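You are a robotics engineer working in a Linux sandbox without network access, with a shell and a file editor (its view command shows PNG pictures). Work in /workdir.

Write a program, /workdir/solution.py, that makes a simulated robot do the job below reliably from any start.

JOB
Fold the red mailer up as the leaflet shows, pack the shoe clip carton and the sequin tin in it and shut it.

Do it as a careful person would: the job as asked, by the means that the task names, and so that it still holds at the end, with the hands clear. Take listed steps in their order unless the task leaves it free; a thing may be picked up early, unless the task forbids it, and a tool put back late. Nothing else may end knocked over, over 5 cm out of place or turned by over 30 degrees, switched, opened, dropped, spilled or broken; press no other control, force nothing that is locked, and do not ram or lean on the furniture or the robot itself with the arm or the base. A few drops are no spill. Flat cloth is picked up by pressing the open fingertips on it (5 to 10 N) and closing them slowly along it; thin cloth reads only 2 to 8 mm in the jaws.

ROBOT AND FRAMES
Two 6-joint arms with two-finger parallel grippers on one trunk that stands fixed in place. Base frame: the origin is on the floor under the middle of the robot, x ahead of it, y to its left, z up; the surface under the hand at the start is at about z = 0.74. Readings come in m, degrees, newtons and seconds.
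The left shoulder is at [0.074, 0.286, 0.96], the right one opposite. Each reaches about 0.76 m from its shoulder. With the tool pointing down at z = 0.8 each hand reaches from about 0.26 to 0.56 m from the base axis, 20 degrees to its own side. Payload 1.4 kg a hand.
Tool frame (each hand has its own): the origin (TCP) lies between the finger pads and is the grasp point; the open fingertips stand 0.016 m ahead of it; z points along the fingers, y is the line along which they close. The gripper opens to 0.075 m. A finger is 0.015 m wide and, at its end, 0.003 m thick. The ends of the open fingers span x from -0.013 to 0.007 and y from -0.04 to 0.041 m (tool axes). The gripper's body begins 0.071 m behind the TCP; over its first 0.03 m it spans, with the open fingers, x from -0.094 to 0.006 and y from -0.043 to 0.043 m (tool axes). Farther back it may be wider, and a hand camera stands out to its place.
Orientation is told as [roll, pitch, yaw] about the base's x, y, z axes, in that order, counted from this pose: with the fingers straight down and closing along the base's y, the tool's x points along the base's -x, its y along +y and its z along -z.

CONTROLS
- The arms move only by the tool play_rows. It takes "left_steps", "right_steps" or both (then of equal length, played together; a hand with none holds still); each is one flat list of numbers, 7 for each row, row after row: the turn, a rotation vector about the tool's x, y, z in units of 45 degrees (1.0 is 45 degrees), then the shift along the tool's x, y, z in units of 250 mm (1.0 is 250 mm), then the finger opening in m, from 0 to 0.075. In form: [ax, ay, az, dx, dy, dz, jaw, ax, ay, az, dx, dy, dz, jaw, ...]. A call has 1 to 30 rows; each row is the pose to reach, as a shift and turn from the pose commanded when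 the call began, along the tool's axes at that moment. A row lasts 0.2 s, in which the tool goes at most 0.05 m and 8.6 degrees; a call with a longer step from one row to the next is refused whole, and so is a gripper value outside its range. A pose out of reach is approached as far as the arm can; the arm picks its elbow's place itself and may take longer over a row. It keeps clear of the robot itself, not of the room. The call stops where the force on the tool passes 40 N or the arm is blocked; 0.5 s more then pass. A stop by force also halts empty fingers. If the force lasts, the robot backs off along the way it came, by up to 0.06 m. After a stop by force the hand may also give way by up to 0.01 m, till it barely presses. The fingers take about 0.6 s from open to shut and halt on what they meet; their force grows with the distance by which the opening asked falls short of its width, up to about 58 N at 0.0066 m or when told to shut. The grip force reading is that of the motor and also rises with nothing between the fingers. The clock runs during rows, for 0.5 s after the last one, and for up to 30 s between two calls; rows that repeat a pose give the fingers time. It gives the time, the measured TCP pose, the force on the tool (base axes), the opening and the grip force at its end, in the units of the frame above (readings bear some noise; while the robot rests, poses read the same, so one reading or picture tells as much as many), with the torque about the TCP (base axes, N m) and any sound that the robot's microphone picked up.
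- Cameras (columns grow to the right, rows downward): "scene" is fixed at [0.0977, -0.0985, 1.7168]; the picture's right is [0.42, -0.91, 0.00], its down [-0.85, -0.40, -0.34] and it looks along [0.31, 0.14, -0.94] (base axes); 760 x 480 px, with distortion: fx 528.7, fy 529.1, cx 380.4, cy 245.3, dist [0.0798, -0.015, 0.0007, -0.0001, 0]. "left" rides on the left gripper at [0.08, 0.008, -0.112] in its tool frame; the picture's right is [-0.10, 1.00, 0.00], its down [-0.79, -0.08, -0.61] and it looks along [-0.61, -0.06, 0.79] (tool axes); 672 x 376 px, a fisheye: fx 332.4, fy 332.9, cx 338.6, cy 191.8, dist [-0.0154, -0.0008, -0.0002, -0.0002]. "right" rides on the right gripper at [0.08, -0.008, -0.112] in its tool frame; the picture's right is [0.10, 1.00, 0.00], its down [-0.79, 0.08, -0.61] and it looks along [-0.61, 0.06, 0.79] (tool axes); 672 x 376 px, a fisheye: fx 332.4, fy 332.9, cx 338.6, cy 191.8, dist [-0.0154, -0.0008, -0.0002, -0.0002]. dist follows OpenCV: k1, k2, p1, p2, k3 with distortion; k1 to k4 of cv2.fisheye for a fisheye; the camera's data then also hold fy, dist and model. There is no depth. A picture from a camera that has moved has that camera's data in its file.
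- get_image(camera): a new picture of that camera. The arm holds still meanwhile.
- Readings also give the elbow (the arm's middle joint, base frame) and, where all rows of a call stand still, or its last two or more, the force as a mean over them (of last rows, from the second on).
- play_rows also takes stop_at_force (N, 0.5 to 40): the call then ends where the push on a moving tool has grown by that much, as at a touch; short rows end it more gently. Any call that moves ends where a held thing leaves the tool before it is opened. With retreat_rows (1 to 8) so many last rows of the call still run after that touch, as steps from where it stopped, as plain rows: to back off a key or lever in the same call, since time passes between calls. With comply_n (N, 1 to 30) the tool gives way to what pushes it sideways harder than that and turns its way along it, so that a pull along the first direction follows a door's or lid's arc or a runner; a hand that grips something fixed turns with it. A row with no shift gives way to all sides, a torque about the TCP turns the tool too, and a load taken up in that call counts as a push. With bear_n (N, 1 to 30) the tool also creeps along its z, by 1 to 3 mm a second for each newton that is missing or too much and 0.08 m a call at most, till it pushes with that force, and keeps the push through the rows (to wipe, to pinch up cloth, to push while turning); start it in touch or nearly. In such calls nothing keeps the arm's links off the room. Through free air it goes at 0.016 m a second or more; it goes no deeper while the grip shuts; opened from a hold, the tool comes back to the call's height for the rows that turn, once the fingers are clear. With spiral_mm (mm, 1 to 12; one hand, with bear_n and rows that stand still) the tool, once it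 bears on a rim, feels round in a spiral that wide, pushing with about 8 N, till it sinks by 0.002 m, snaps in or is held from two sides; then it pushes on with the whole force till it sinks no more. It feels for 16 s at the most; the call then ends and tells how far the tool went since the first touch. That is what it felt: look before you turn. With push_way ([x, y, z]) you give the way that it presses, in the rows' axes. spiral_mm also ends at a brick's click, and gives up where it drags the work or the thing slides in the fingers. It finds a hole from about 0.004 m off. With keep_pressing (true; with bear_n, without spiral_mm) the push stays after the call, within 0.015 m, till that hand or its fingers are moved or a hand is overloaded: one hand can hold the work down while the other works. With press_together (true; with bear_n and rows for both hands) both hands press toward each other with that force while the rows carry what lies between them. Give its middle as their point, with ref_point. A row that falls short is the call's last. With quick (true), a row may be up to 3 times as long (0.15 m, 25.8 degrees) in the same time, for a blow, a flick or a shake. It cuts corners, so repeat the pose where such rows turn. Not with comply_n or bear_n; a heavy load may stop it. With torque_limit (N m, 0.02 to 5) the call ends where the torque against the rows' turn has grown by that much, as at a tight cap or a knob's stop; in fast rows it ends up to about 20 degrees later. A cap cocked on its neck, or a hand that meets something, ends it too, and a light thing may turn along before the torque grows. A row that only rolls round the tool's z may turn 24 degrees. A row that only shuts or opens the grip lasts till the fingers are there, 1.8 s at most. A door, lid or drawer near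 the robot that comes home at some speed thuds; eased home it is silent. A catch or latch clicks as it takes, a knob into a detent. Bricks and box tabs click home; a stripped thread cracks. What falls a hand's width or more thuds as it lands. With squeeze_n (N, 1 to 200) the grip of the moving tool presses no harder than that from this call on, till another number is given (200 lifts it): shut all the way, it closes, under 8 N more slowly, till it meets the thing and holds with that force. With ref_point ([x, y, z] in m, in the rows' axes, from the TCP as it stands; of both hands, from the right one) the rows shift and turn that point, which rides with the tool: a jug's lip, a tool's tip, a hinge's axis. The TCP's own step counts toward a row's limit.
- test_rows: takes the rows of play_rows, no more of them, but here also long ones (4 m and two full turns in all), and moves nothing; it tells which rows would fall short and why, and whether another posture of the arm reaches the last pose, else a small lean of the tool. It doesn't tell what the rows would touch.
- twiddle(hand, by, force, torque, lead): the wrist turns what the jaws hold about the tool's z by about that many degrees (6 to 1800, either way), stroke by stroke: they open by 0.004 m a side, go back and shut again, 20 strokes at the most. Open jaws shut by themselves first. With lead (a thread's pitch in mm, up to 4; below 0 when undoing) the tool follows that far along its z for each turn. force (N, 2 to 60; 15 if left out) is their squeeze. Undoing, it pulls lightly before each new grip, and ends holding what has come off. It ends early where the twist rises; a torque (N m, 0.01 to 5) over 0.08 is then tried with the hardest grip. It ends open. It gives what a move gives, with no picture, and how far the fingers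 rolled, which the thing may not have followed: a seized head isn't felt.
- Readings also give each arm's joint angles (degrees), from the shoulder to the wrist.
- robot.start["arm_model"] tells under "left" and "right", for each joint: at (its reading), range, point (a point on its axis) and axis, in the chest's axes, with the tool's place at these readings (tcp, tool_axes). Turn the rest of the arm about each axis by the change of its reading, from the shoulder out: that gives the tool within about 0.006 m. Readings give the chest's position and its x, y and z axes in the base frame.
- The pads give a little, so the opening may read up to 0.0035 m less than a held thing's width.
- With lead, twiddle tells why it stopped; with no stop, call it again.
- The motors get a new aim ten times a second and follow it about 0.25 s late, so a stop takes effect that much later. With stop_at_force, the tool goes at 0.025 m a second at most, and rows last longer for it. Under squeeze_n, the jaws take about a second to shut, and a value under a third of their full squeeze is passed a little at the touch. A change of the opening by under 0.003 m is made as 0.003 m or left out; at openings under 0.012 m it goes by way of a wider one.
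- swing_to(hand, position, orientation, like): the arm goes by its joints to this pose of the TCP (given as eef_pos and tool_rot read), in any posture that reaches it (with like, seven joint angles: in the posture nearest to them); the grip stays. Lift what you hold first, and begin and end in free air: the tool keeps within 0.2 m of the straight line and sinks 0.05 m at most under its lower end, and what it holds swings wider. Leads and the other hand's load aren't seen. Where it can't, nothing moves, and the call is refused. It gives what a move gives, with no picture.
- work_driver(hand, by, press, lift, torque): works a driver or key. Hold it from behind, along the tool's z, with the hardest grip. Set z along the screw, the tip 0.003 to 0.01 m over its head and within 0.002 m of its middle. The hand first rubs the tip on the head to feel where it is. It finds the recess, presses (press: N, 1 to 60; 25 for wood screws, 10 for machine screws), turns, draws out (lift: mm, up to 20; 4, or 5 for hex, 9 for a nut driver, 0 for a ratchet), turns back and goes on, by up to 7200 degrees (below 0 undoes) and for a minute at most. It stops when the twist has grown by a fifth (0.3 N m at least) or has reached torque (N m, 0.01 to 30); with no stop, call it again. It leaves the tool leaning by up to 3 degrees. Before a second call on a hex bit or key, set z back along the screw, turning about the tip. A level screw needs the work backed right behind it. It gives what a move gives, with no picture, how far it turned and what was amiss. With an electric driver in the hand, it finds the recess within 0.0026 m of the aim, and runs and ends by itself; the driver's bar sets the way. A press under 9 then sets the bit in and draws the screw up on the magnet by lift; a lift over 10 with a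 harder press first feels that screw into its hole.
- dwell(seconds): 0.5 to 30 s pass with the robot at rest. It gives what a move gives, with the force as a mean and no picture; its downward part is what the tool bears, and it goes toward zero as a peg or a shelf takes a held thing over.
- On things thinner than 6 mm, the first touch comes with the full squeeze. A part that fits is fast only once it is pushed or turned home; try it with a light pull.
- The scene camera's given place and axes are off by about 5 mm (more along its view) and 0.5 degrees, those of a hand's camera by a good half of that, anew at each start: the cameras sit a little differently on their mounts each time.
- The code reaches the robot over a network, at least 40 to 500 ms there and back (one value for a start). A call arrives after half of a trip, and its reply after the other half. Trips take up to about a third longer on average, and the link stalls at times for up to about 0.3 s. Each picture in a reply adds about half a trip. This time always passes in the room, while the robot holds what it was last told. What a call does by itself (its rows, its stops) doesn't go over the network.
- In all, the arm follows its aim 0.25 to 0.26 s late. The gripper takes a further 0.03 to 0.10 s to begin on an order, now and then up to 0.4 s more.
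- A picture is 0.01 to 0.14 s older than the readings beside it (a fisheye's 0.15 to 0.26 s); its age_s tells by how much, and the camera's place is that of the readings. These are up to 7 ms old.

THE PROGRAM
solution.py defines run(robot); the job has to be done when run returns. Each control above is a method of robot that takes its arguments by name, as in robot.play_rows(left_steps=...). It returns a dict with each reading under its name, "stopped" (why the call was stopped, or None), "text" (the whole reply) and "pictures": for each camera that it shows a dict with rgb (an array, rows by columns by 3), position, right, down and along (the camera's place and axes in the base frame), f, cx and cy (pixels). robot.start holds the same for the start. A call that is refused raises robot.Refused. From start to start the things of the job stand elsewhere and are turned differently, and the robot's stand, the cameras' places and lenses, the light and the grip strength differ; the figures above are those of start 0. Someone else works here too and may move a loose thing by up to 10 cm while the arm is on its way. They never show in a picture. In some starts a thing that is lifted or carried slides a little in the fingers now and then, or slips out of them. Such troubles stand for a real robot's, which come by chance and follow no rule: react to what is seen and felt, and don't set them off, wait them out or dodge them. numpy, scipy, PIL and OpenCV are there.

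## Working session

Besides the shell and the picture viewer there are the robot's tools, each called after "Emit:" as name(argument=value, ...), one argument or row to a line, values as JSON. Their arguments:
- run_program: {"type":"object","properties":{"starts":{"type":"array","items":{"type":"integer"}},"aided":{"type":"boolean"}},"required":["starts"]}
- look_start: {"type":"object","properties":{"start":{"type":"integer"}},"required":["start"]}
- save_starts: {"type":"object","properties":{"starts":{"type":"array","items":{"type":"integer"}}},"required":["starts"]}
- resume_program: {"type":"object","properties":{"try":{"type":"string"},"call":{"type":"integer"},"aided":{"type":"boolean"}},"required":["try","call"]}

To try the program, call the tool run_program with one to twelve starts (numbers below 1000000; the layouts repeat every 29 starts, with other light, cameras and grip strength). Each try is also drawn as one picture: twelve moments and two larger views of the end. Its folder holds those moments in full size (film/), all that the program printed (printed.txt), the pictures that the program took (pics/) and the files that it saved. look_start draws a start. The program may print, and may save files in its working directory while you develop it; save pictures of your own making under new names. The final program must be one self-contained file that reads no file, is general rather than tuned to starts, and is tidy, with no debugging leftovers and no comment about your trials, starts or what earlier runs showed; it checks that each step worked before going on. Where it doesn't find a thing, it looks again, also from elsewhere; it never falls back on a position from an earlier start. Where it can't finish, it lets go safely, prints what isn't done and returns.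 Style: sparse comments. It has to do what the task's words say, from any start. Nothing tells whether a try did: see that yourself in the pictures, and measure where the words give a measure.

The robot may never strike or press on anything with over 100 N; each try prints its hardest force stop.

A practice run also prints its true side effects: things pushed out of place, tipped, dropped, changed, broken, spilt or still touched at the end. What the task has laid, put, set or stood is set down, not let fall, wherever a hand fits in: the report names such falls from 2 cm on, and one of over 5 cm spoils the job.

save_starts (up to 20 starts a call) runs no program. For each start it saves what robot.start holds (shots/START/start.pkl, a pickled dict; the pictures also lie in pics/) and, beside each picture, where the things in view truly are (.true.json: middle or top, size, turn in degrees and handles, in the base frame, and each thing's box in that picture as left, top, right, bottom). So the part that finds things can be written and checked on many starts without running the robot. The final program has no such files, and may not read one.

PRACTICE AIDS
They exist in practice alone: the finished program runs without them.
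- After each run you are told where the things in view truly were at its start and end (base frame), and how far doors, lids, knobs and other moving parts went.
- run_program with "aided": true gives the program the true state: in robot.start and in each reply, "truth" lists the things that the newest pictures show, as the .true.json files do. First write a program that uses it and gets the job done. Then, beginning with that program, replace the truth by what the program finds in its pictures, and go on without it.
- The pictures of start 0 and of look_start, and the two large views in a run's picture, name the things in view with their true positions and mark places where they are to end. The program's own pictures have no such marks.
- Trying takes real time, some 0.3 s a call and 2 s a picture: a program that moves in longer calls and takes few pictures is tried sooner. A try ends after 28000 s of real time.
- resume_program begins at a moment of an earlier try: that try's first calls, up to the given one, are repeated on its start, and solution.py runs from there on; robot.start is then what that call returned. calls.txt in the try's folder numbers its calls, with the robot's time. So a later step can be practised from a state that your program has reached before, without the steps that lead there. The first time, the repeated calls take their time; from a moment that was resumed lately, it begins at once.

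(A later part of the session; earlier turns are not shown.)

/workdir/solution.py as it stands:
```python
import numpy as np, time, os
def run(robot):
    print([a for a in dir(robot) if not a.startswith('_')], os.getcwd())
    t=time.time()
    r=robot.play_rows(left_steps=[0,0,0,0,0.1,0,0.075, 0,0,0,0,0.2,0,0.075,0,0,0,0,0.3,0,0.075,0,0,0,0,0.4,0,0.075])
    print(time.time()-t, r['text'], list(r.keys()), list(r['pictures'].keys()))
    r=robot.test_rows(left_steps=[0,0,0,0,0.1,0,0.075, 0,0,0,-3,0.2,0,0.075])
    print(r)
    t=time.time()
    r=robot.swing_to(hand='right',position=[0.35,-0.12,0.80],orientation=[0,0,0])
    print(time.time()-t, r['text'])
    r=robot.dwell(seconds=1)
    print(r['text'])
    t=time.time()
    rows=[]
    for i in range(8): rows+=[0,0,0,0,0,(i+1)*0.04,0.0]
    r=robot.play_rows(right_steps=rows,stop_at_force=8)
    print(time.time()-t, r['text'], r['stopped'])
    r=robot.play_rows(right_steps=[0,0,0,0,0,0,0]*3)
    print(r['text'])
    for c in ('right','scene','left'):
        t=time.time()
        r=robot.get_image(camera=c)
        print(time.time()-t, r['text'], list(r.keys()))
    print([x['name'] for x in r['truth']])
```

View /workdir/runs/003_start0/film.png

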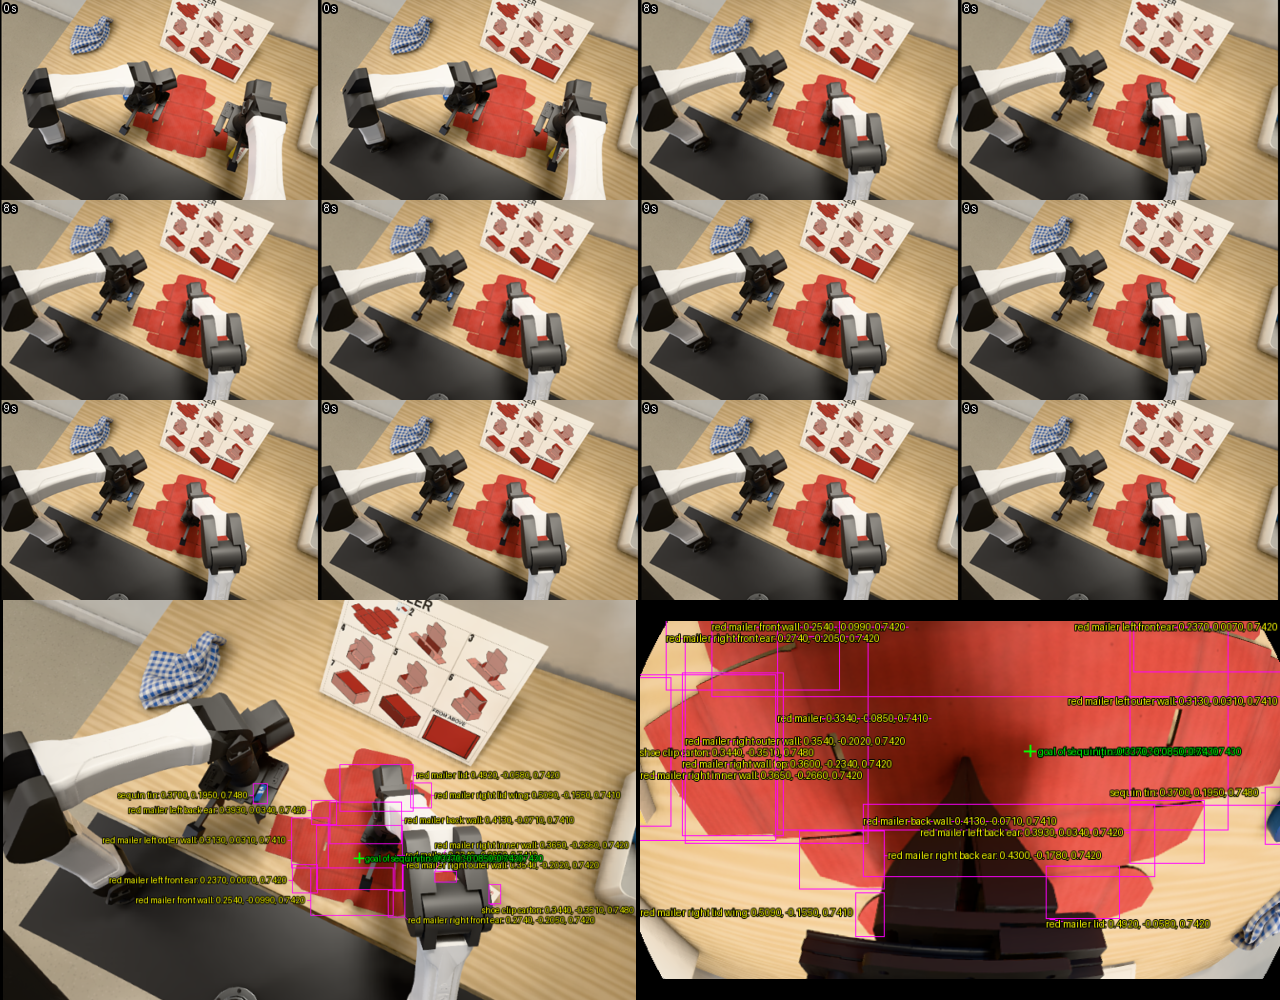

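```bash
cd /workdir; cat > w/lib0.py <<'E'
import numpy as np, time, cv2
from scipy.spatial.transform import Rotation as Rot
R0=np.diag([-1.,1,-1]); TIP=np.array([-0.003,0,0.016]); X,Y,Z=np.eye(3)
np.set_printoptions(precision=1,suppress=True,linewidth=200)
def rot(ax,deg): return Rot.from_rotvec(np.radians(deg)*np.asarray(ax,float)/np.linalg.norm(ax)).as_matrix()
def rv(R): return Rot.from_matrix(R).as_rotvec()
def rpy2R(a): return Rot.from_euler('xyz',a,degrees=True).as_matrix()@R0
def R2rpy(R): return Rot.from_matrix(R@R0).as_euler('xyz',degrees=True)
class Rig:
    def __init__(s,robot):
        s.robot=robot; s.r=robot.start; s.truth={}; s.note(robot.start)
        s.cmd={h:s.meas(h) for h in('left','right')}
        s.jaw={h:min(0.075,s.r[h+'_width']) for h in('left','right')}
    def note(s,r):
        if 'clock' in r: s.r=r
        for t in r.get('truth',[]): s.truth[t['name'].replace('red mailer ','')]=t
        s.seen=[t['name'].replace('red mailer ','') for t in r.get('truth',[])]
        return r
    def meas(s,h):
        R=rpy2R(s.r[h+'_tool_rot']); return np.array(s.r[h+'_eef_pos'])+R@TIP,R
    def frame(s):
        m=s.truth['red mailer']; s.B=rot(Z,m['yaw']+90); s.o=np.array([*m['centre'][:2],0.74])
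    def P(s,u,v,z): return s.o+s.B@np.array([u,v,z])/1000
    def loc(s,p): return s.B.T@(p-s.o)*1000
    def O(s,yaw=0,lean=0,toward=0):
        a=np.radians(toward)
        return s.B@rot([-np.sin(a),np.cos(a),0],lean)@rot(Z,yaw)@R0
    def swing(s,h,p,R):
        s.note(s.robot.swing_to(hand=h,position=list(p-R@TIP),orientation=list(R2rpy(R)))); s.cmd[h]=(p,R)
    def go(s,step=0.03,turn=7,hold=0,opts={},**paths):
        n=len(next(iter(paths.values())))
        cur={h:(*s.cmd[h],s.jaw[h]) for h in paths}; rows={h:[] for h in paths}
        for i in range(n):
            tg={}
            for h in paths:
                w=list(paths[h][i])+[None]*2
                tg[h]=tuple(cur[h][k] if w[k] is None else w[k] for k in range(3))
            m=1
            for h in paths:
                a,b=cur[h],tg[h]
                m=max(m,int(np.ceil(np.linalg.norm(b[0]-a[0])/step-1e-6)),int(np.ceil(np.degrees(np.linalg.norm(rv(a[1].T@b[1])))/turn-1e-6)))
            for h in paths:
                a,b=cur[h],tg[h]; w=rv(a[1].T@b[1])
                for k in range(1,m+1):
                    f=k/m; rows[h].append((a[0]+(b[0]-a[0])*f,a[1]@Rot.from_rotvec(w*f).as_matrix(),b[2]))
            cur=tg
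        for h in paths: rows[h]+=[rows[h][-1]]*hold
        N=len(rows[h])
        for i in range(0,N,30):
            args={}
            for h in paths:
                p0,R_=s.cmd[h]; t0=p0-R_@TIP; fl=[]
                for p,R,j in rows[h][i:i+30]:
                    fl+=list(np.degrees(rv(R_.T@R))/45)+list(R_.T@(p-R@TIP-t0)/0.25)+[j]
                args[h+'_steps']=[float(x) for x in fl]
            r=s.note(s.robot.play_rows(**args,**opts))
            if r['stopped']:
                print('  STOP',r['stopped'][:200])
                for h in paths:
                    pts=[(*s.cmd[h],s.jaw[h])]+rows[h][i:i+30]; m=s.meas(h)[0]
                    import re
                    k=re.search(r'row (\d+)',r['stopped']); k=int(k.group(1)) if k else len(pts)-1
                    a,b=pts[k-1],pts[k]; d=b[0]-a[0]
                    f=np.clip((m-a[0])@d/(d@d+1e-12),-1,1)
                    s.cmd[h]=(a[0]+f*d,b[1]); s.jaw[h]=b[2]
                return False
            for h in paths:
                e=rows[h][min(N,i+30)-1]; s.cmd[h]=e[:2]; s.jaw[h]=e[2]
        return True
    def pic(s,*cams):
        for c in cams: r=s.note(s.robot.get_image(camera=c))
        return r['pictures'][c]
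    def show(s,tag,*hands):
        o='%5.1f %s'%(s.r['clock'],tag)
        for h in hands: o+=' | %s cmd%s meas%s F%s'%(h[0],s.loc(s.cmd[h][0]),s.loc(s.meas(h)[0]),s.B.T@np.array(s.r[h+'_ft_force']))
        ab=lambda n:''.join(w[0] for w in n.split())
        o+=' | '+' '.join('%s=%.0f'%(ab(n),s.truth[n]['now']) for n in sorted(s.seen) if 'now' in s.truth[n] and abs(s.truth[n]['now'])>0.5)
        m=s.truth['red mailer']; o+=' | box%s %s t%s'%(s.loc(np.array(m['centre'])),m['yaw'],m.get('tilt'))
        print(o)
E
cat > w/e1.py <<'E'
def run(robot):
    g=Rig(robot); g.frame(); P,O=g.P,g.O
    g.swing('right',P(0,-240,120),O(0,15,-90)); g.swing('left',P(0,130,120),O(0,15,90))
    g.go(left=[(P(0,200,150),None,0)],right=[(P(0,-240,150),None,0)],hold=2)
    g.pic('left','right','scene')
    g.go(left=[(P(0,20,20),)],right=[(P(0,-228,20),)],hold=2); g.show('above','left','right')
    for z in (10,5,0,-5,-10,-15):
        g.go(step=0.005,left=[(P(0,20,z),)],right=[(P(0,-228,max(z,-5)),)],hold=1); g.show('down','left','right')
    g.pic('right')
    for v in (-222,-216,-210,-204,-198):
        g.go(step=0.003,right=[(P(0,v,-2),)],hold=1); g.show('in','right')
    g.pic('right')
    for v,z in ((-198,4),(-198,10),(-196,20),(-190,30),(-180,40),(-165,50),(-150,55),(-130,55),(-110,55),(-90,55)):
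        g.go(step=0.004,right=[(P(0,v,z),)],hold=1); g.show('up','right')
    g.pic('right')
    g.go(right=[(P(0,-230,60),)],hold=1); g.show('back','right')
    g.note(robot.dwell(seconds=3)); g.show('later','right')
    g.pic('right','scene'); g.show('later','right')
E
cat w/lib0.py w/e1.py > solution.py
```

```text
(no output)
```

Emit:
run_program(
  starts=[9],
  aided=true,
)

```text
start 9: the program ran to its end; ended at 51 s after 35 calls; force stops 0; side effects: mailer is still touched; picture: runs/004_start9/film.png
truly, at the start (base frame, m): red mailer middle [0.381, 0.036, 0.741], turned -85.0 degrees; shoe clip carton middle [0.395, -0.337, 0.748], turned -159.0 degrees; red mailer inside top [0.385, 0.037, 0.743], turned -85.0 degrees; sequin tin middle [0.462, 0.338, 0.748], turned -87.0 degrees; red mailer right front ear middle [0.311, -0.078, 0.741], turned to -0.0 degrees (shut 90.0, open 0.0); red mailer right outer wall middle [0.391, -0.081, 0.741], turned to -0.0 degrees (shut 90.0, open 0.0); red mailer right wall top middle [0.394, -0.114, 0.741], turned to -0.0 degrees (shut 90.0, open 0.0); red mailer front wall middle [0.301, 0.029, 0.741], turned to 0.0 degrees (shut 90.0, open 0.0); red mailer right inner wall middle [0.397, -0.146, 0.741], turned to -0.0 degrees (shut 90.0, open 0.0); red mailer right back ear middle [0.47, -0.064, 0.741], turned to 0.0 degrees (shut 90.0, open 0.0); red mailer left front ear middle [0.293, 0.137, 0.741], turned to -0.0 degrees (shut 90.0, open 0.0); red mailer left outer wall middle [0.371, 0.154, 0.741], turned to -0.0 degrees (shut 90.0, open 0.0); red mailer left wall top middle [0.368, 0.187, 0.741], turned to -0.0 degrees (shut 90.0, open 0.0); red mailer left inner wall middle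 [0.365, 0.219, 0.741], turned to -0.0 degrees (shut 90.0, open 0.0); red mailer back wall middle [0.462, 0.043, 0.741], turned to -0.0 degrees (shut 90.0, open 0.0); red mailer left back ear middle [0.451, 0.15, 0.741], turned to 0.0 degrees (shut 90.0, open 0.0)
truly, at the end (base frame, m): red mailer middle [0.381, 0.036, 0.741], turned -85.0 degrees; shoe clip carton middle [0.395, -0.337, 0.748], turned -159.0 degrees; red mailer inside top [0.385, 0.036, 0.743], turned -85.0 degrees; sequin tin middle [0.462, 0.338, 0.748], turned -87.0 degrees; red mailer right inner wall middle [0.397, -0.146, 0.742], turned to -0.0 degrees (shut 90.0, open 0.0); red mailer left outer wall middle [0.371, 0.154, 0.741], turned to 0.0 degrees (shut 90.0, open 0.0); red mailer front wall middle [0.301, 0.029, 0.741], turned to 0.0 degrees (shut 90.0, open 0.0); red mailer back wall middle [0.462, 0.043, 0.741], turned to 0.0 degrees (shut 90.0, open 0.0); red mailer right wall top middle [0.394, -0.114, 0.742], turned to -0.0 degrees (shut 90.0, open 0.0); red mailer left front ear middle [0.293, 0.136, 0.742], turned to 0.0 degrees (shut 90.0, open 0.0); red mailer left back ear middle [0.451, 0.15, 0.741], turned to 0.0 degrees (shut 90.0, open 0.0); red mailer left wall top middle [0.368, 0.186, 0.742], turned to -0.0 degrees (shut 90.0, open 0.0); red mailer right outer wall middle [0.391, -0.081, 0.741], turned to 0.0 degrees (shut 90.0, open 0.0); red mailer left inner wall middle [0.365, 0.218, 0.742], turned to -0.0 degrees (shut 90.0, open 0.0); red mailer right front ear middle [0.311, -0.078, 0.742], turned to 0.0 degrees (shut 90.0, open 0.0); red mailer right back ear middle [0.47, -0.064, 0.742], turned to 0.0 degrees (shut 90.0, open 0.0)
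truly, parts that move: red mailer right front ear turns from 90 (shut) to 0 (open) degrees: -0 at the start, -0 to -0 on the way, 0 at the end; red mailer right outer wall turns from 90 (shut) to 0 (open) degrees: -0 at the start, -0 to -0 on the way, 0 at the end; red mailer right wall top turns from 90 (shut) to 0 (open) degrees: -0 at the start, -0 to -0 on the way, -0 at the end; red mailer front wall turns from 90 (shut) to 0 (open) degrees: 0 at the start, 0 to 0 on the way, 0 at the end; red mailer right inner wall turns from 90 (shut) to 0 (open) degrees: -0 at the start, -0 to -0 on the way, -0 at the end; red mailer right back ear turns from 90 (shut) to 0 (open) degrees: 0 at the start, 0 to 0 on the way, 0 at the end; red mailer left front ear turns from 90 (shut) to 0 (open) degrees: -0 at the start, -0 to -0 on the way, 0 at the end; red mailer left outer wall turns from 90 (shut) to 0 (open) degrees: -0 at the start, -0 to -0 on the way, 0 at the end
 0. 1.] -85.0 t0
 14.0 down | l cmd[ 0. 20. -5.] meas[-2.3 21.   4.6] F[-3.1  2.   3.1] | r cmd[   0. -228.   -5.] meas[   6.5 -231.1    4.5] F[ 0.4 -0.9  1.6] |  | box[0. 0. 1.] -85.0 t0
 15.2 down | l cmd[  0.  20. -10.] meas[-2.7 20.7  3.8] F[-3.2  2.9  5.6] | r cmd[   0. -228.   -5.] meas[   6.5 -231.     4.3] F[ 0.8 -1.4  2.1] |  | box[0. 0. 1.] -85.0 t0
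 16.4 down | l cmd[  0.  20. -15.] meas[-2.7 20.7  3.3] F[-3.4  2.7  8.8] | r cmd[   0. -228.   -5.] meas[   6.4 -230.9    4.2] F[ 0.4 -0.9  2.7] |  | box[0. 0. 1.] -85.0 t0
 18.7 in | r cmd[  -0. -222.   -2.] meas[   5.3 -226.6    4.4] F[ 0.5 -1.   0.8] |  | box[0. 0. 1.] -85.0 t0
 20.2 in | r cmd[  -0. -216.   -2.] meas[   3.9 -220.5    4.6] F[-0.1 -0.4  1.4] |  | box[0. 0. 1.] -85.0 t0
 21.6 in | r cmd[   0. -210.   -2.] meas[   3.1 -214.3    4.7] F[-0.9 -1.1  1.4] |  | box[0. 0. 1.] -85.0 t0
 23.0 in | r cmd[   0. -204.   -2.] meas[   1.9 -207.8    4.4] F[-1.5 -0.7  1.9] |  | box[0. 0. 1.] -85.0 t0
 24.5 in | r cmd[  -0. -198.   -2.] meas[   0.9 -202.1    4.7] F[-1.7 -0.8  1.9] |  | box[0. 0. 1.] -85.0 t0
 26.4 up | r cmd[  -0. -198.    4.] meas[   1.  -202.     4.6] F[-3.7 -0.9  0.6] |  | box[0. 0. 1.] -85.0 t0
 27.8 up | r cmd[  -0. -198.   10.] meas[  -1.6 -202.2    5. ] F[-2.1 -1.3 -0.5] |  | box[0. 0. 1.] -85.0 t0
 29.4 up | r cmd[   0. -196.   20.] meas[  -8.2 -202.1    5.8] F[ 1.5 -1.  -3. ] |  | box[0. 0. 1.] -85.0 t0
 31.1 up | r cmd[   0. -190.   30.] meas[  -8.9 -194.7   16. ] F[-1.6 -1.2 -3. ] |  | box[0. 0. 1.] -85.0 t0
 33.0 up | r cmd[   0. -180.   40.] meas[  -9.  -184.7   25. ] F[ 0.2 -0.5 -2.9] |  | box[0. 0. 1.] -85.0 t0
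 35.1 up | r cmd[  -0. -165.   50.] meas[  -8.2 -170.4   34.9] F[-0.3 -1.2 -3.7] |  | box[0. 0. 1.] -85.0 t0
 36.9 up | r cmd[  -0. -150.   55.] meas[  -8.3 -154.    40.4] F[-0.4 -1.5 -2.6] |  | box[0. 0. 1.] -85.0 t0
 39.0 up | r cmd[  -0. -130.   55.] meas[  -6.2 -133.3   46.7] F[-2.6 -0.3 -1.7] |  | box[0. 0. 1.] -85.0 t0
 41.1 up | r cmd[   0. -110.   55.] meas[  -1.1 -113.3   54.4] F[-4.8 -1.9 -0.4] |  | box[0. 0. 1.] -85.0 t0
 43.2 up | r cmd[  0. -90.  55.] meas[  0.5 -92.   59.3] F[-7.4 -3.2  0.8] |  | box[0. 0. 1.] -85.0 t0
 45.8 back | r cmd[   0. -230.   60.] meas[   4.4 -230.3   50.7] F[ 6.   0.6 -1. ] |  | box[0. 0. 1.] -85.0 t0
 49.6 later | r cmd[   0. -230.   60.] meas[   4.  -230.3   50.8] F[ 5.7  0.3 -2. ] |  | box[0. 0. 1.] -85.0 t0
 49.6 later | r cmd[   0. -230.   60.] meas[   4.  -230.3   50.8] F[ 5.7  0.3 -2. ] |  | box[0. 0. 1.] -85.0 t0
```

```bash
cd /workdir; ls runs/004_start9/pics | grep png; python3 -c "
import cv2,numpy as np,glob
f=sorted(glob.glob('runs/004_start9/pics/*.png'))[3:]
print(f)
im=[cv2.imread(x) for x in f if 'scene' not in x]
cv2.imwrite('w/v.png',np.vstack([np.hstack(im[0:2]),np.hstack(im[2:4])]))"
```

```text
000_left.png
000_right.png
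000_scene.png
004_left.png
005_right.png
007_scene.png
016_right.png
024_right.png
038_right.png
042_right.png
043_scene.png
['runs/004_start9/pics/004_left.png', 'runs/004_start9/pics/005_right.png', 'runs/004_start9/pics/007_scene.png', 'runs/004_start9/pics/016_right.png', 'runs/004_start9/pics/024_right.png', 'runs/004_start9/pics/038_right.png', 'runs/004_start9/pics/042_right.png', 'runs/004_start9/pics/043_scene.png']
```

View /workdir/w/v.png

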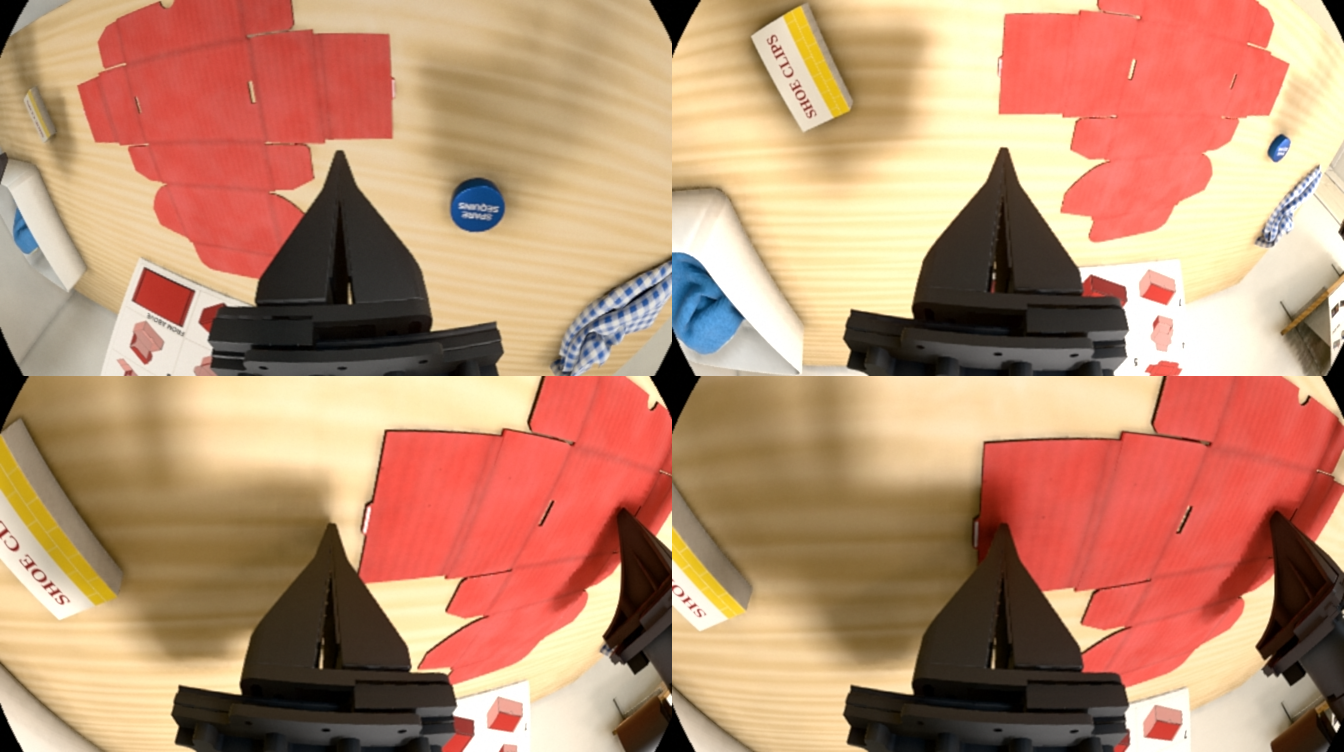

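```bash
cd /workdir; cat > w/kin.py <<'E'
def axis_rot(a,t):
    x,y,z=a; c,s=np.cos(t),np.sin(t); k=1-c
    return np.array([[c+x*x*k,x*y*k-z*s,x*z*k+y*s],[x*y*k+z*s,c+y*y*k,y*z*k-x*s],[x*z*k-y*s,y*z*k+x*s,c+z*z*k]])
J6=[0,1,3,4,5,6]
class Chain:
    def __init__(s,start,h):
        m=start['arm_model'][h]; c=np.array(start['chest position'])
        s.q0=np.radians(m['at'])[J6]; s.lim=np.radians(m['range'])[J6]
        s.pt=np.array(m['point'])[J6]+c; a=np.array(m['axis'])[J6]; s.ax=a/np.linalg.norm(a,axis=1)[:,None]
        s.R=Rot.from_matrix(np.array(m['tool_axes']).T).as_matrix(); s.p=np.array(m['tcp'])+c+s.R@TIP
    def frames(s,q):
        R=np.eye(3); t=np.zeros(3); A=[]; Pn=[]
        for i in range(6):
            A.append(R@s.ax[i]); Pn.append(R@s.pt[i]+t)
            Q=axis_rot(s.ax[i],q[i]-s.q0[i]); t=t+R@(s.pt[i]-Q@s.pt[i]); R=R@Q
        return R@s.p+t,R@s.R,np.array(A),np.array(Pn)
    def fk(s,q): return s.frames(q)[:2]
    def jac(s,q):
        p,R,A,Pn=s.frames(q); return np.vstack([np.cross(A,p-Pn).T,A.T])
    def ik(s,p,R,q,n=30):
        q=np.array(q,float)
        for _ in range(n):
            pp,RR,A,Pn=s.frames(q); e=np.r_[p-pp,0.2*rv(R@RR.T)]
            if e@e<1e-11: break
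            J=np.vstack([np.cross(A,pp-Pn).T,0.2*A.T])
            d=np.linalg.solve(J.T@J+1e-5*np.eye(6),J.T@e); d*=min(1,0.4/np.abs(d).max())
            q=np.clip(q+d,s.lim[:,0],s.lim[:,1])
        return q,np.linalg.norm(e)
E
cat > w/e2.py <<'E'
import pickle
def run(robot):
    g=Rig(robot); g.frame(); P,O=g.P,g.O
    ch={h:Chain(robot.start,h) for h in('left','right')}
    g.swing('right',P(0,-200,120),O(0,15,-90)); g.swing('left',P(0,200,120),O(0,15,90))
    g.go(left=[(None,None,0)],right=[(None,None,0)],hold=2)
    rng=np.random.default_rng(1); log=[]; pics=[]
    Q=lambda h:np.radians(g.r[h+'_joint angles'])[J6]
    def rec(tag):
        e={'t':g.r['clock'],'tag':tag}
        for h in ch:
            e[h]=(ch[h].ik(*g.cmd[h],Q(h))[0],Q(h),g.meas(h),np.array(g.r[h+'_ft_force']),np.array(g.r[h+'_ft_torque']))
        log.append(e)
    for k in range(10):
        pa={}
        for h,sg in(('left',1),('right',-1)):
            pa[h]=[(P(rng.uniform(-60,110),sg*rng.uniform(110,200),rng.uniform(50,120)),O(rng.uniform(-50,50),rng.uniform(5,35),sg*rng.uniform(60,150)))]
        g.go(**pa); rec('big')
        g.note(robot.dwell(seconds=0.5)); rec('dwell')
        if k==0: g.note(robot.dwell(seconds=4)); rec('dwell')
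        for h in ch:
            p=g.pic(h); pics.append((h,p,g.meas(h),Q(h)))
        for j in range(3):
            pa={}
            for h in ch:
                q=ch[h].ik(*g.cmd[h],Q(h))[0]+np.radians(rng.uniform(-2.5,2.5,6))
                pa[h]=[ch[h].fk(q)]
            g.go(hold=1,**pa); rec('small')
    pickle.dump((log,pics,robot.start,g.truth),open('log.pkl','wb'))
E
cat w/lib0.py w/kin.py w/e2.py > solution.py
```

```text
(no output)
```

Emit:
run_program(
  starts=[9,27],
  aided=true,
)

```text
start 9: the program ran to its end; ended at 97 s after 74 calls; force stops 0; side effects: none; picture: runs/005_start9/film.png
truly, at the start (base frame, m): red mailer middle [0.381, 0.036, 0.741], turned -85.0 degrees; shoe clip carton middle [0.395, -0.337, 0.748], turned -159.0 degrees; red mailer inside top [0.385, 0.037, 0.743], turned -85.0 degrees; sequin tin middle [0.462, 0.338, 0.748], turned -87.0 degrees; red mailer right front ear middle [0.311, -0.078, 0.741], turned to -0.0 degrees (shut 90.0, open 0.0); red mailer right outer wall middle [0.391, -0.081, 0.741], turned to -0.0 degrees (shut 90.0, open 0.0); red mailer right wall top middle [0.394, -0.114, 0.741], turned to -0.0 degrees (shut 90.0, open 0.0); red mailer front wall middle [0.301, 0.029, 0.741], turned to 0.0 degrees (shut 90.0, open 0.0); red mailer right inner wall middle [0.397, -0.146, 0.741], turned to -0.0 degrees (shut 90.0, open 0.0); red mailer right back ear middle [0.47, -0.064, 0.741], turned to 0.0 degrees (shut 90.0, open 0.0); red mailer left front ear middle [0.293, 0.137, 0.741], turned to -0.0 degrees (shut 90.0, open 0.0); red mailer left outer wall middle [0.371, 0.154, 0.741], turned to -0.0 degrees (shut 90.0, open 0.0); red mailer left wall top middle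 [0.368, 0.187, 0.741], turned to -0.0 degrees (shut 90.0, open 0.0); red mailer left inner wall middle [0.365, 0.219, 0.741], turned to -0.0 degrees (shut 90.0, open 0.0); red mailer back wall middle [0.462, 0.043, 0.741], turned to -0.0 degrees (shut 90.0, open 0.0); red mailer left back ear middle [0.451, 0.15, 0.741], turned to 0.0 degrees (shut 90.0, open 0.0)
truly, at the end (base frame, m): red mailer middle [0.381, 0.036, 0.741], turned -85.0 degrees; shoe clip carton middle [0.395, -0.337, 0.748], turned -159.0 degrees; red mailer inside top [0.385, 0.037, 0.743], turned -85.0 degrees; sequin tin middle [0.462, 0.338, 0.748], turned -87.0 degrees; red mailer right wall top middle [0.394, -0.114, 0.741], turned to -0.0 degrees (shut 90.0, open 0.0); red mailer right inner wall middle [0.397, -0.146, 0.741], turned to -0.0 degrees (shut 90.0, open 0.0); red mailer right front ear middle [0.311, -0.078, 0.741], turned to -0.0 degrees (shut 90.0, open 0.0); red mailer right outer wall middle [0.391, -0.081, 0.741], turned to -0.0 degrees (shut 90.0, open 0.0); red mailer left inner wall middle [0.365, 0.219, 0.741], turned to -0.0 degrees (shut 90.0, open 0.0); red mailer left wall top middle [0.368, 0.187, 0.741], turned to -0.0 degrees (shut 90.0, open 0.0); red mailer left outer wall middle [0.371, 0.154, 0.741], turned to -0.0 degrees (shut 90.0, open 0.0); red mailer left back ear middle [0.451, 0.15, 0.741], turned to 0.0 degrees (shut 90.0, open 0.0); red mailer right back ear middle [0.47, -0.064, 0.741], turned to 0.0 degrees (shut 90.0, open 0.0); red mailer left front ear middle [0.293, 0.137, 0.741], turned to -0.0 degrees (shut 90.0, open 0.0); red mailer front wall middle [0.301, 0.029, 0.741], turned to 0.0 degrees (shut 90.0, open 0.0); red mailer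 left lid wing middle [0.533, 0.148, 0.741], turned to 0.0 degrees (shut 90.0, open 0.0)
truly, parts that move: red mailer right front ear turns from 90 (shut) to 0 (open) degrees: -0 at the start, -0 to -0 on the way, -0 at the end; red mailer right outer wall turns from 90 (shut) to 0 (open) degrees: -0 at the start, -0 to -0 on the way, -0 at the end; red mailer right wall top turns from 90 (shut) to 0 (open) degrees: -0 at the start, -0 to -0 on the way, -0 at the end; red mailer front wall turns from 90 (shut) to 0 (open) degrees: 0 at the start, 0 to 0 on the way, 0 at the end; red mailer right inner wall turns from 90 (shut) to 0 (open) degrees: -0 at the start, -0 to -0 on the way, -0 at the end; red mailer right back ear turns from 90 (shut) to 0 (open) degrees: 0 at the start, 0 to 0 on the way, 0 at the end; red mailer left front ear turns from 90 (shut) to 0 (open) degrees: -0 at the start, -0 to -0 on the way, -0 at the end; red mailer left outer wall turns from 90 (shut) to 0 (open) degrees: -0 at the start, -0 to -0 on the way, -0 at the end

start 27: the program ran to its end; ended at 78 s after 74 calls; force stops 0; side effects: none; picture: runs/005_start27/film.png
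truly, at the start (base frame, m): red mailer middle [0.446, -0.019, 0.741], turned -91.0 degrees; shoe clip carton middle [0.442, -0.406, 0.748], turned -102.0 degrees; red mailer inside top [0.45, -0.02, 0.743], turned -91.0 degrees; sequin tin middle [0.474, 0.296, 0.748], turned -107.0 degrees; red mailer right front ear middle [0.365, -0.126, 0.741], turned to -0.0 degrees (shut 90.0, open 0.0); red mailer right wall top middle [0.444, -0.17, 0.741], turned to -0.0 degrees (shut 90.0, open 0.0); red mailer right inner wall middle [0.444, -0.202, 0.741], turned to -0.0 degrees (shut 90.0, open 0.0); red mailer right outer wall middle [0.445, -0.137, 0.741], turned to -0.0 degrees (shut 90.0, open 0.0); red mailer front wall middle [0.365, -0.018, 0.741], turned to 0.0 degrees (shut 90.0, open 0.0); red mailer right back ear middle [0.524, -0.128, 0.741], turned to 0.0 degrees (shut 90.0, open 0.0); red mailer back wall middle [0.527, -0.02, 0.741], turned to -0.0 degrees (shut 90.0, open 0.0); red mailer right lid wing middle [0.605, -0.12, 0.741], turned to 0.0 degrees (shut 90.0, open 0.0); red mailer left front ear middle [0.368, 0.089, 0.741], turned to -0.0 degrees (shut 90.0, open 0.0); red mailer left outer wall middle [0.447, 0.099, 0.741], turned to -0.0 degrees (shut 90.0, open 0.0); red mailer lid middle [0.606, -0.021, 0.741], turned to -0.0 degrees (shut 90.0, open 0.0); red mailer left back ear middle [0.527, 0.087, 0.741], turned to 0.0 degrees (shut 90.0, open 0.0)
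truly, at the end (base frame, m): red mailer middle [0.446, -0.019, 0.741], turned -91.0 degrees; shoe clip carton middle [0.442, -0.406, 0.748], turned -102.0 degrees; red mailer inside top [0.45, -0.02, 0.743], turned -91.0 degrees; sequin tin middle [0.474, 0.296, 0.748], turned -107.0 degrees; red mailer right wall top middle [0.444, -0.17, 0.741], turned to -0.0 degrees (shut 90.0, open 0.0); red mailer right inner wall middle [0.444, -0.202, 0.741], turned to -0.0 degrees (shut 90.0, open 0.0); red mailer right front ear middle [0.365, -0.126, 0.741], turned to -0.0 degrees (shut 90.0, open 0.0); red mailer right outer wall middle [0.445, -0.137, 0.741], turned to -0.0 degrees (shut 90.0, open 0.0); red mailer left inner wall middle [0.448, 0.163, 0.741], turned to -0.0 degrees (shut 90.0, open 0.0); red mailer left wall top middle [0.448, 0.131, 0.741], turned to -0.0 degrees (shut 90.0, open 0.0); red mailer left outer wall middle [0.447, 0.099, 0.741], turned to -0.0 degrees (shut 90.0, open 0.0); red mailer left back ear middle [0.527, 0.087, 0.741], turned to 0.0 degrees (shut 90.0, open 0.0); red mailer right back ear middle [0.524, -0.128, 0.741], turned to 0.0 degrees (shut 90.0, open 0.0); red mailer left front ear middle [0.368, 0.089, 0.741], turned to -0.0 degrees (shut 90.0, open 0.0); red mailer front wall middle [0.365, -0.018, 0.741], turned to 0.0 degrees (shut 90.0, open 0.0); red mailer left lid wing middle [0.608, 0.077, 0.741], turned to 0.0 degrees (shut 90.0, open 0.0)
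truly, parts that move: red mailer right front ear turns from 90 (shut) to 0 (open) degrees: -0 at the start, -0 to -0 on the way, -0 at the end; red mailer right wall top turns from 90 (shut) to 0 (open) degrees: -0 at the start, -0 to -0 on the way, -0 at the end; red mailer right inner wall turns from 90 (shut) to 0 (open) degrees: -0 at the start, -0 to -0 on the way, -0 at the end; red mailer right outer wall turns from 90 (shut) to 0 (open) degrees: -0 at the start, -0 to -0 on the way, -0 at the end; red mailer front wall turns from 90 (shut) to 0 (open) degrees: 0 at the start, 0 to 0 on the way, 0 at the end; red mailer right back ear turns from 90 (shut) to 0 (open) degrees: 0 at the start, 0 to 0 on the way, 0 at the end; red mailer back wall turns from 90 (shut) to 0 (open) degrees: -0 at the start, -0 to -0 on the way, -0 at the end; red mailer right lid wing turns from 90 (shut) to 0 (open) degrees: 0 at the start, 0 to 0 on the way, 0 at the end
```

```bash
cd /workdir; cat > w/an2.py <<'E'
exec(open('w/lib0.py').read()); exec(open('w/kin.py').read())
import pickle
np.set_printoptions(precision=2)
for run in('005_start9','005_start27'):
    log,pics,st,tr=pickle.load(open(f'runs/{run}/log.pkl','rb'))
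    for h in('left','right'):
        c=Chain(st,h)
        E=np.array([np.degrees(e[h][0]-e[h][1]) for e in log])
        print(run,h,'max',E.max(0),'min',E.min(0),'fkerr',np.abs([c.fk(e[h][1])[0]-e[h][2][0] for e in log]).max(0)*1000)
        if run=='005_start9' and h=='right':
            for i,e in enumerate(log[:18]):
                J=c.jac(e[h][1]); p,R=e[h][2]; F=e[h][3]; T=e[h][4]+np.cross(-R@TIP,F)
                print(e['tag'][:3],'dcmd',np.degrees(e[h][0]-log[i-1][h][0]),'dq',np.degrees(e[h][1]-log[i-1][h][1]),'err',E[i],'tau',J.T@np.r_[F,T])
E
python3 w/an2.py
```

```text
005_start9 left max [0.55 1.67 1.27 1.63 1.12 2.4 ] min [-0.5  -1.73 -1.51 -1.77 -1.87 -2.31] fkerr [0.68 0.47 0.65]
005_start9 right max [0.67 1.92 1.32 3.19 1.09 2.38] min [-0.81 -1.93 -2.59 -2.51 -1.49 -2.15] fkerr [0.78 0.74 0.63]
big dcmd [ -7.6   -1.26 -11.75  -6.67  -3.36  47.06] dq [ -6.5  -1.  -11.1  -5.6  -2.4  45.2] err [-0.44  1.19 -0.38 -1.7  -1.07  2.38] tau [ 0.48  0.12  0.85  0.7  -0.09 -0.09]
dwe dcmd [ 0. -0.  0. -0.  0.  0.] dq [ 0.   0.1 -0.1 -0.7 -0.1  1.8] err [-0.44  1.09 -0.28 -1.   -0.97  0.58] tau [ 0.56  0.26  1.47  1.13 -0.13 -0.14]
dwe dcmd [ 0.  0. -0.  0.  0.  0.] dq [-0.1  0.   0.   0.  -0.1  0. ] err [-0.34  1.09 -0.28 -1.   -0.87  0.58] tau [ 1.05  0.33  1.19  0.87 -0.25 -0.1 ]
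sma dcmd [-1.48 -1.19  1.25 -1.1  -0.07  2.4 ] dq [-1.4  0.   0.1 -1.4 -0.1  2.1] err [-0.42 -0.1   0.88 -0.7  -0.85  0.88] tau [ 0.02 -1.11 -1.55 -0.76 -0.16  0.13]
sma dcmd [ 0.08 -1.92  0.62  1.38  0.57  2.09] dq [ 0.  -0.1  0.9 -0.2  0.   2.2] err [-0.34 -1.92  0.59  0.88 -0.28  0.77] tau [-0.76 -0.06 -1.58 -1.31  0.37  0.09]
sma dcmd [ 0.46 -1.2   1.7   0.05  0.05  1.27] dq [ 0.2 -1.5  1.7  0.   0.   1.4] err [-0.08 -1.62  0.59  0.93 -0.23  0.63] tau [-0.61 -0.02 -1.45 -1.2   0.33  0.1 ]
big dcmd [ 13.39 -16.71  19.7   -7.74  -1.98 -75.28] dq [ 12.9 -16.7  19.3  -6.   -1.7 -72.5] err [ 0.41 -1.63  1.   -0.82 -0.51 -2.15] tau [-0.75 -0.23 -1.64 -1.17  0.32 -0.02]
dwe dcmd [-0.  0. -0.  0. -0. -0.] dq [ 0.  -0.1  0.  -0.2  0.  -1.5] err [ 0.41 -1.53  1.   -0.62 -0.51 -0.65] tau [-0.71 -0.35 -1.6  -1.03  0.28 -0.04]
sma dcmd [-1.42  0.7   1.53  2.32 -1.75 -0.09] dq [-0.2  0.1  1.4  1.1 -1.2 -0.1] err [-0.81 -0.94  1.12  0.6  -1.06 -0.64] tau [-0.   -0.23 -1.09 -0.81  0.02 -0.06]
sma dcmd [ 1.63  1.93  0.8  -1.27  1.34 -1.44] dq [ 0.4  0.1  0.6  0.1  0.  -1.1] err [ 0.43  0.89  1.32 -0.77  0.29 -0.98] tau [-0.13 -0.65 -0.33  0.14 -0.12  0.1 ]
sma dcmd [ 0.96 -1.61 -0.52 -2.47 -1.19 -0.39] dq [ 1.1 -0.1  0.2 -2.  -0.2 -0.5] err [ 0.28 -0.62  0.61 -1.24 -0.7  -0.88] tau [-0.56 -0.05 -0.43 -0.28  0.26  0.01]
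big dcmd [-12.88  38.03 -65.08  45.25   6.56  37.65] dq [-12.3  35.5 -63.2  41.5   5.2  35.1] err [-0.3   1.92 -1.28  2.51  0.66  1.67] tau [ 1.1   1.05  2.35  2.07 -0.11 -0.2 ]
dwe dcmd [-0. -0.  0. -0. -0.  0.] dq [ 0.   0.3 -1.7  1.7  0.2  1. ] err [-0.3   1.62  0.42  0.81  0.46  0.67] tau [ 0.14 -0.88 -0.22  0.3  -0.22 -0.05]
sma dcmd [ 0.99 -1.86 -0.62 -0.4   0.82 -0.22] dq [ 0.3  0.1 -0.2  0.   0.5  0. ] err [ 0.39 -0.34  0.    0.41  0.79  0.45] tau [-0.43  0.38  0.34  0.11  0.18 -0.14]
sma dcmd [-1.95 -1.48 -1.08 -0.93 -0.93  0.38] dq [-1.2  0.1 -0.2 -0.1  0.   0.2] err [-0.36 -1.93 -0.88 -0.42 -0.15  0.63] tau [ 0.02  0.87  0.47 -0.01  0.14 -0.07]
sma dcmd [ 0.95  0.   -2.11 -0.06 -1.44 -1.84] dq [ 0.2 -0.7 -0.4 -0.5 -0.4 -0.3] err [ 0.38 -1.22 -2.59  0.02 -1.18 -0.9 ] tau [-0.2   1.19  0.65  0.02  0.32  0.04]
big dcmd [ 11.34   0.87  11.53 -12.87  17.78 -36.86] dq [ 11.5  -1.6   8.1 -11.3  15.5 -36. ] err [ 0.23  1.24  0.84 -1.55  1.09 -1.77] tau [-0.09 -0.8  -0.72 -0.3  -0.03  0.05]
dwe dcmd [ 0. -0.  0. -0.  0.  0.] dq [ 0.   0.   0.2 -0.8  0.6 -1. ] err [ 0.23  1.24  0.64 -0.75  0.49 -0.77] tau [ 0.06 -1.13 -0.82 -0.21 -0.11  0.07]
005_start27 left max [0.39 2.05 1.2  2.32 1.31 2.28] min [-0.6  -2.14 -2.04 -1.57 -1.97 -2.14] fkerr [0.62 0.86 0.69]
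005_start27 right max [0.74 8.48 1.04 9.89 1.41 4.28] min [ -0.89  -1.82 -19.9   -1.56  -1.46  -2.12] fkerr [0.64 0.65 0.51]
```

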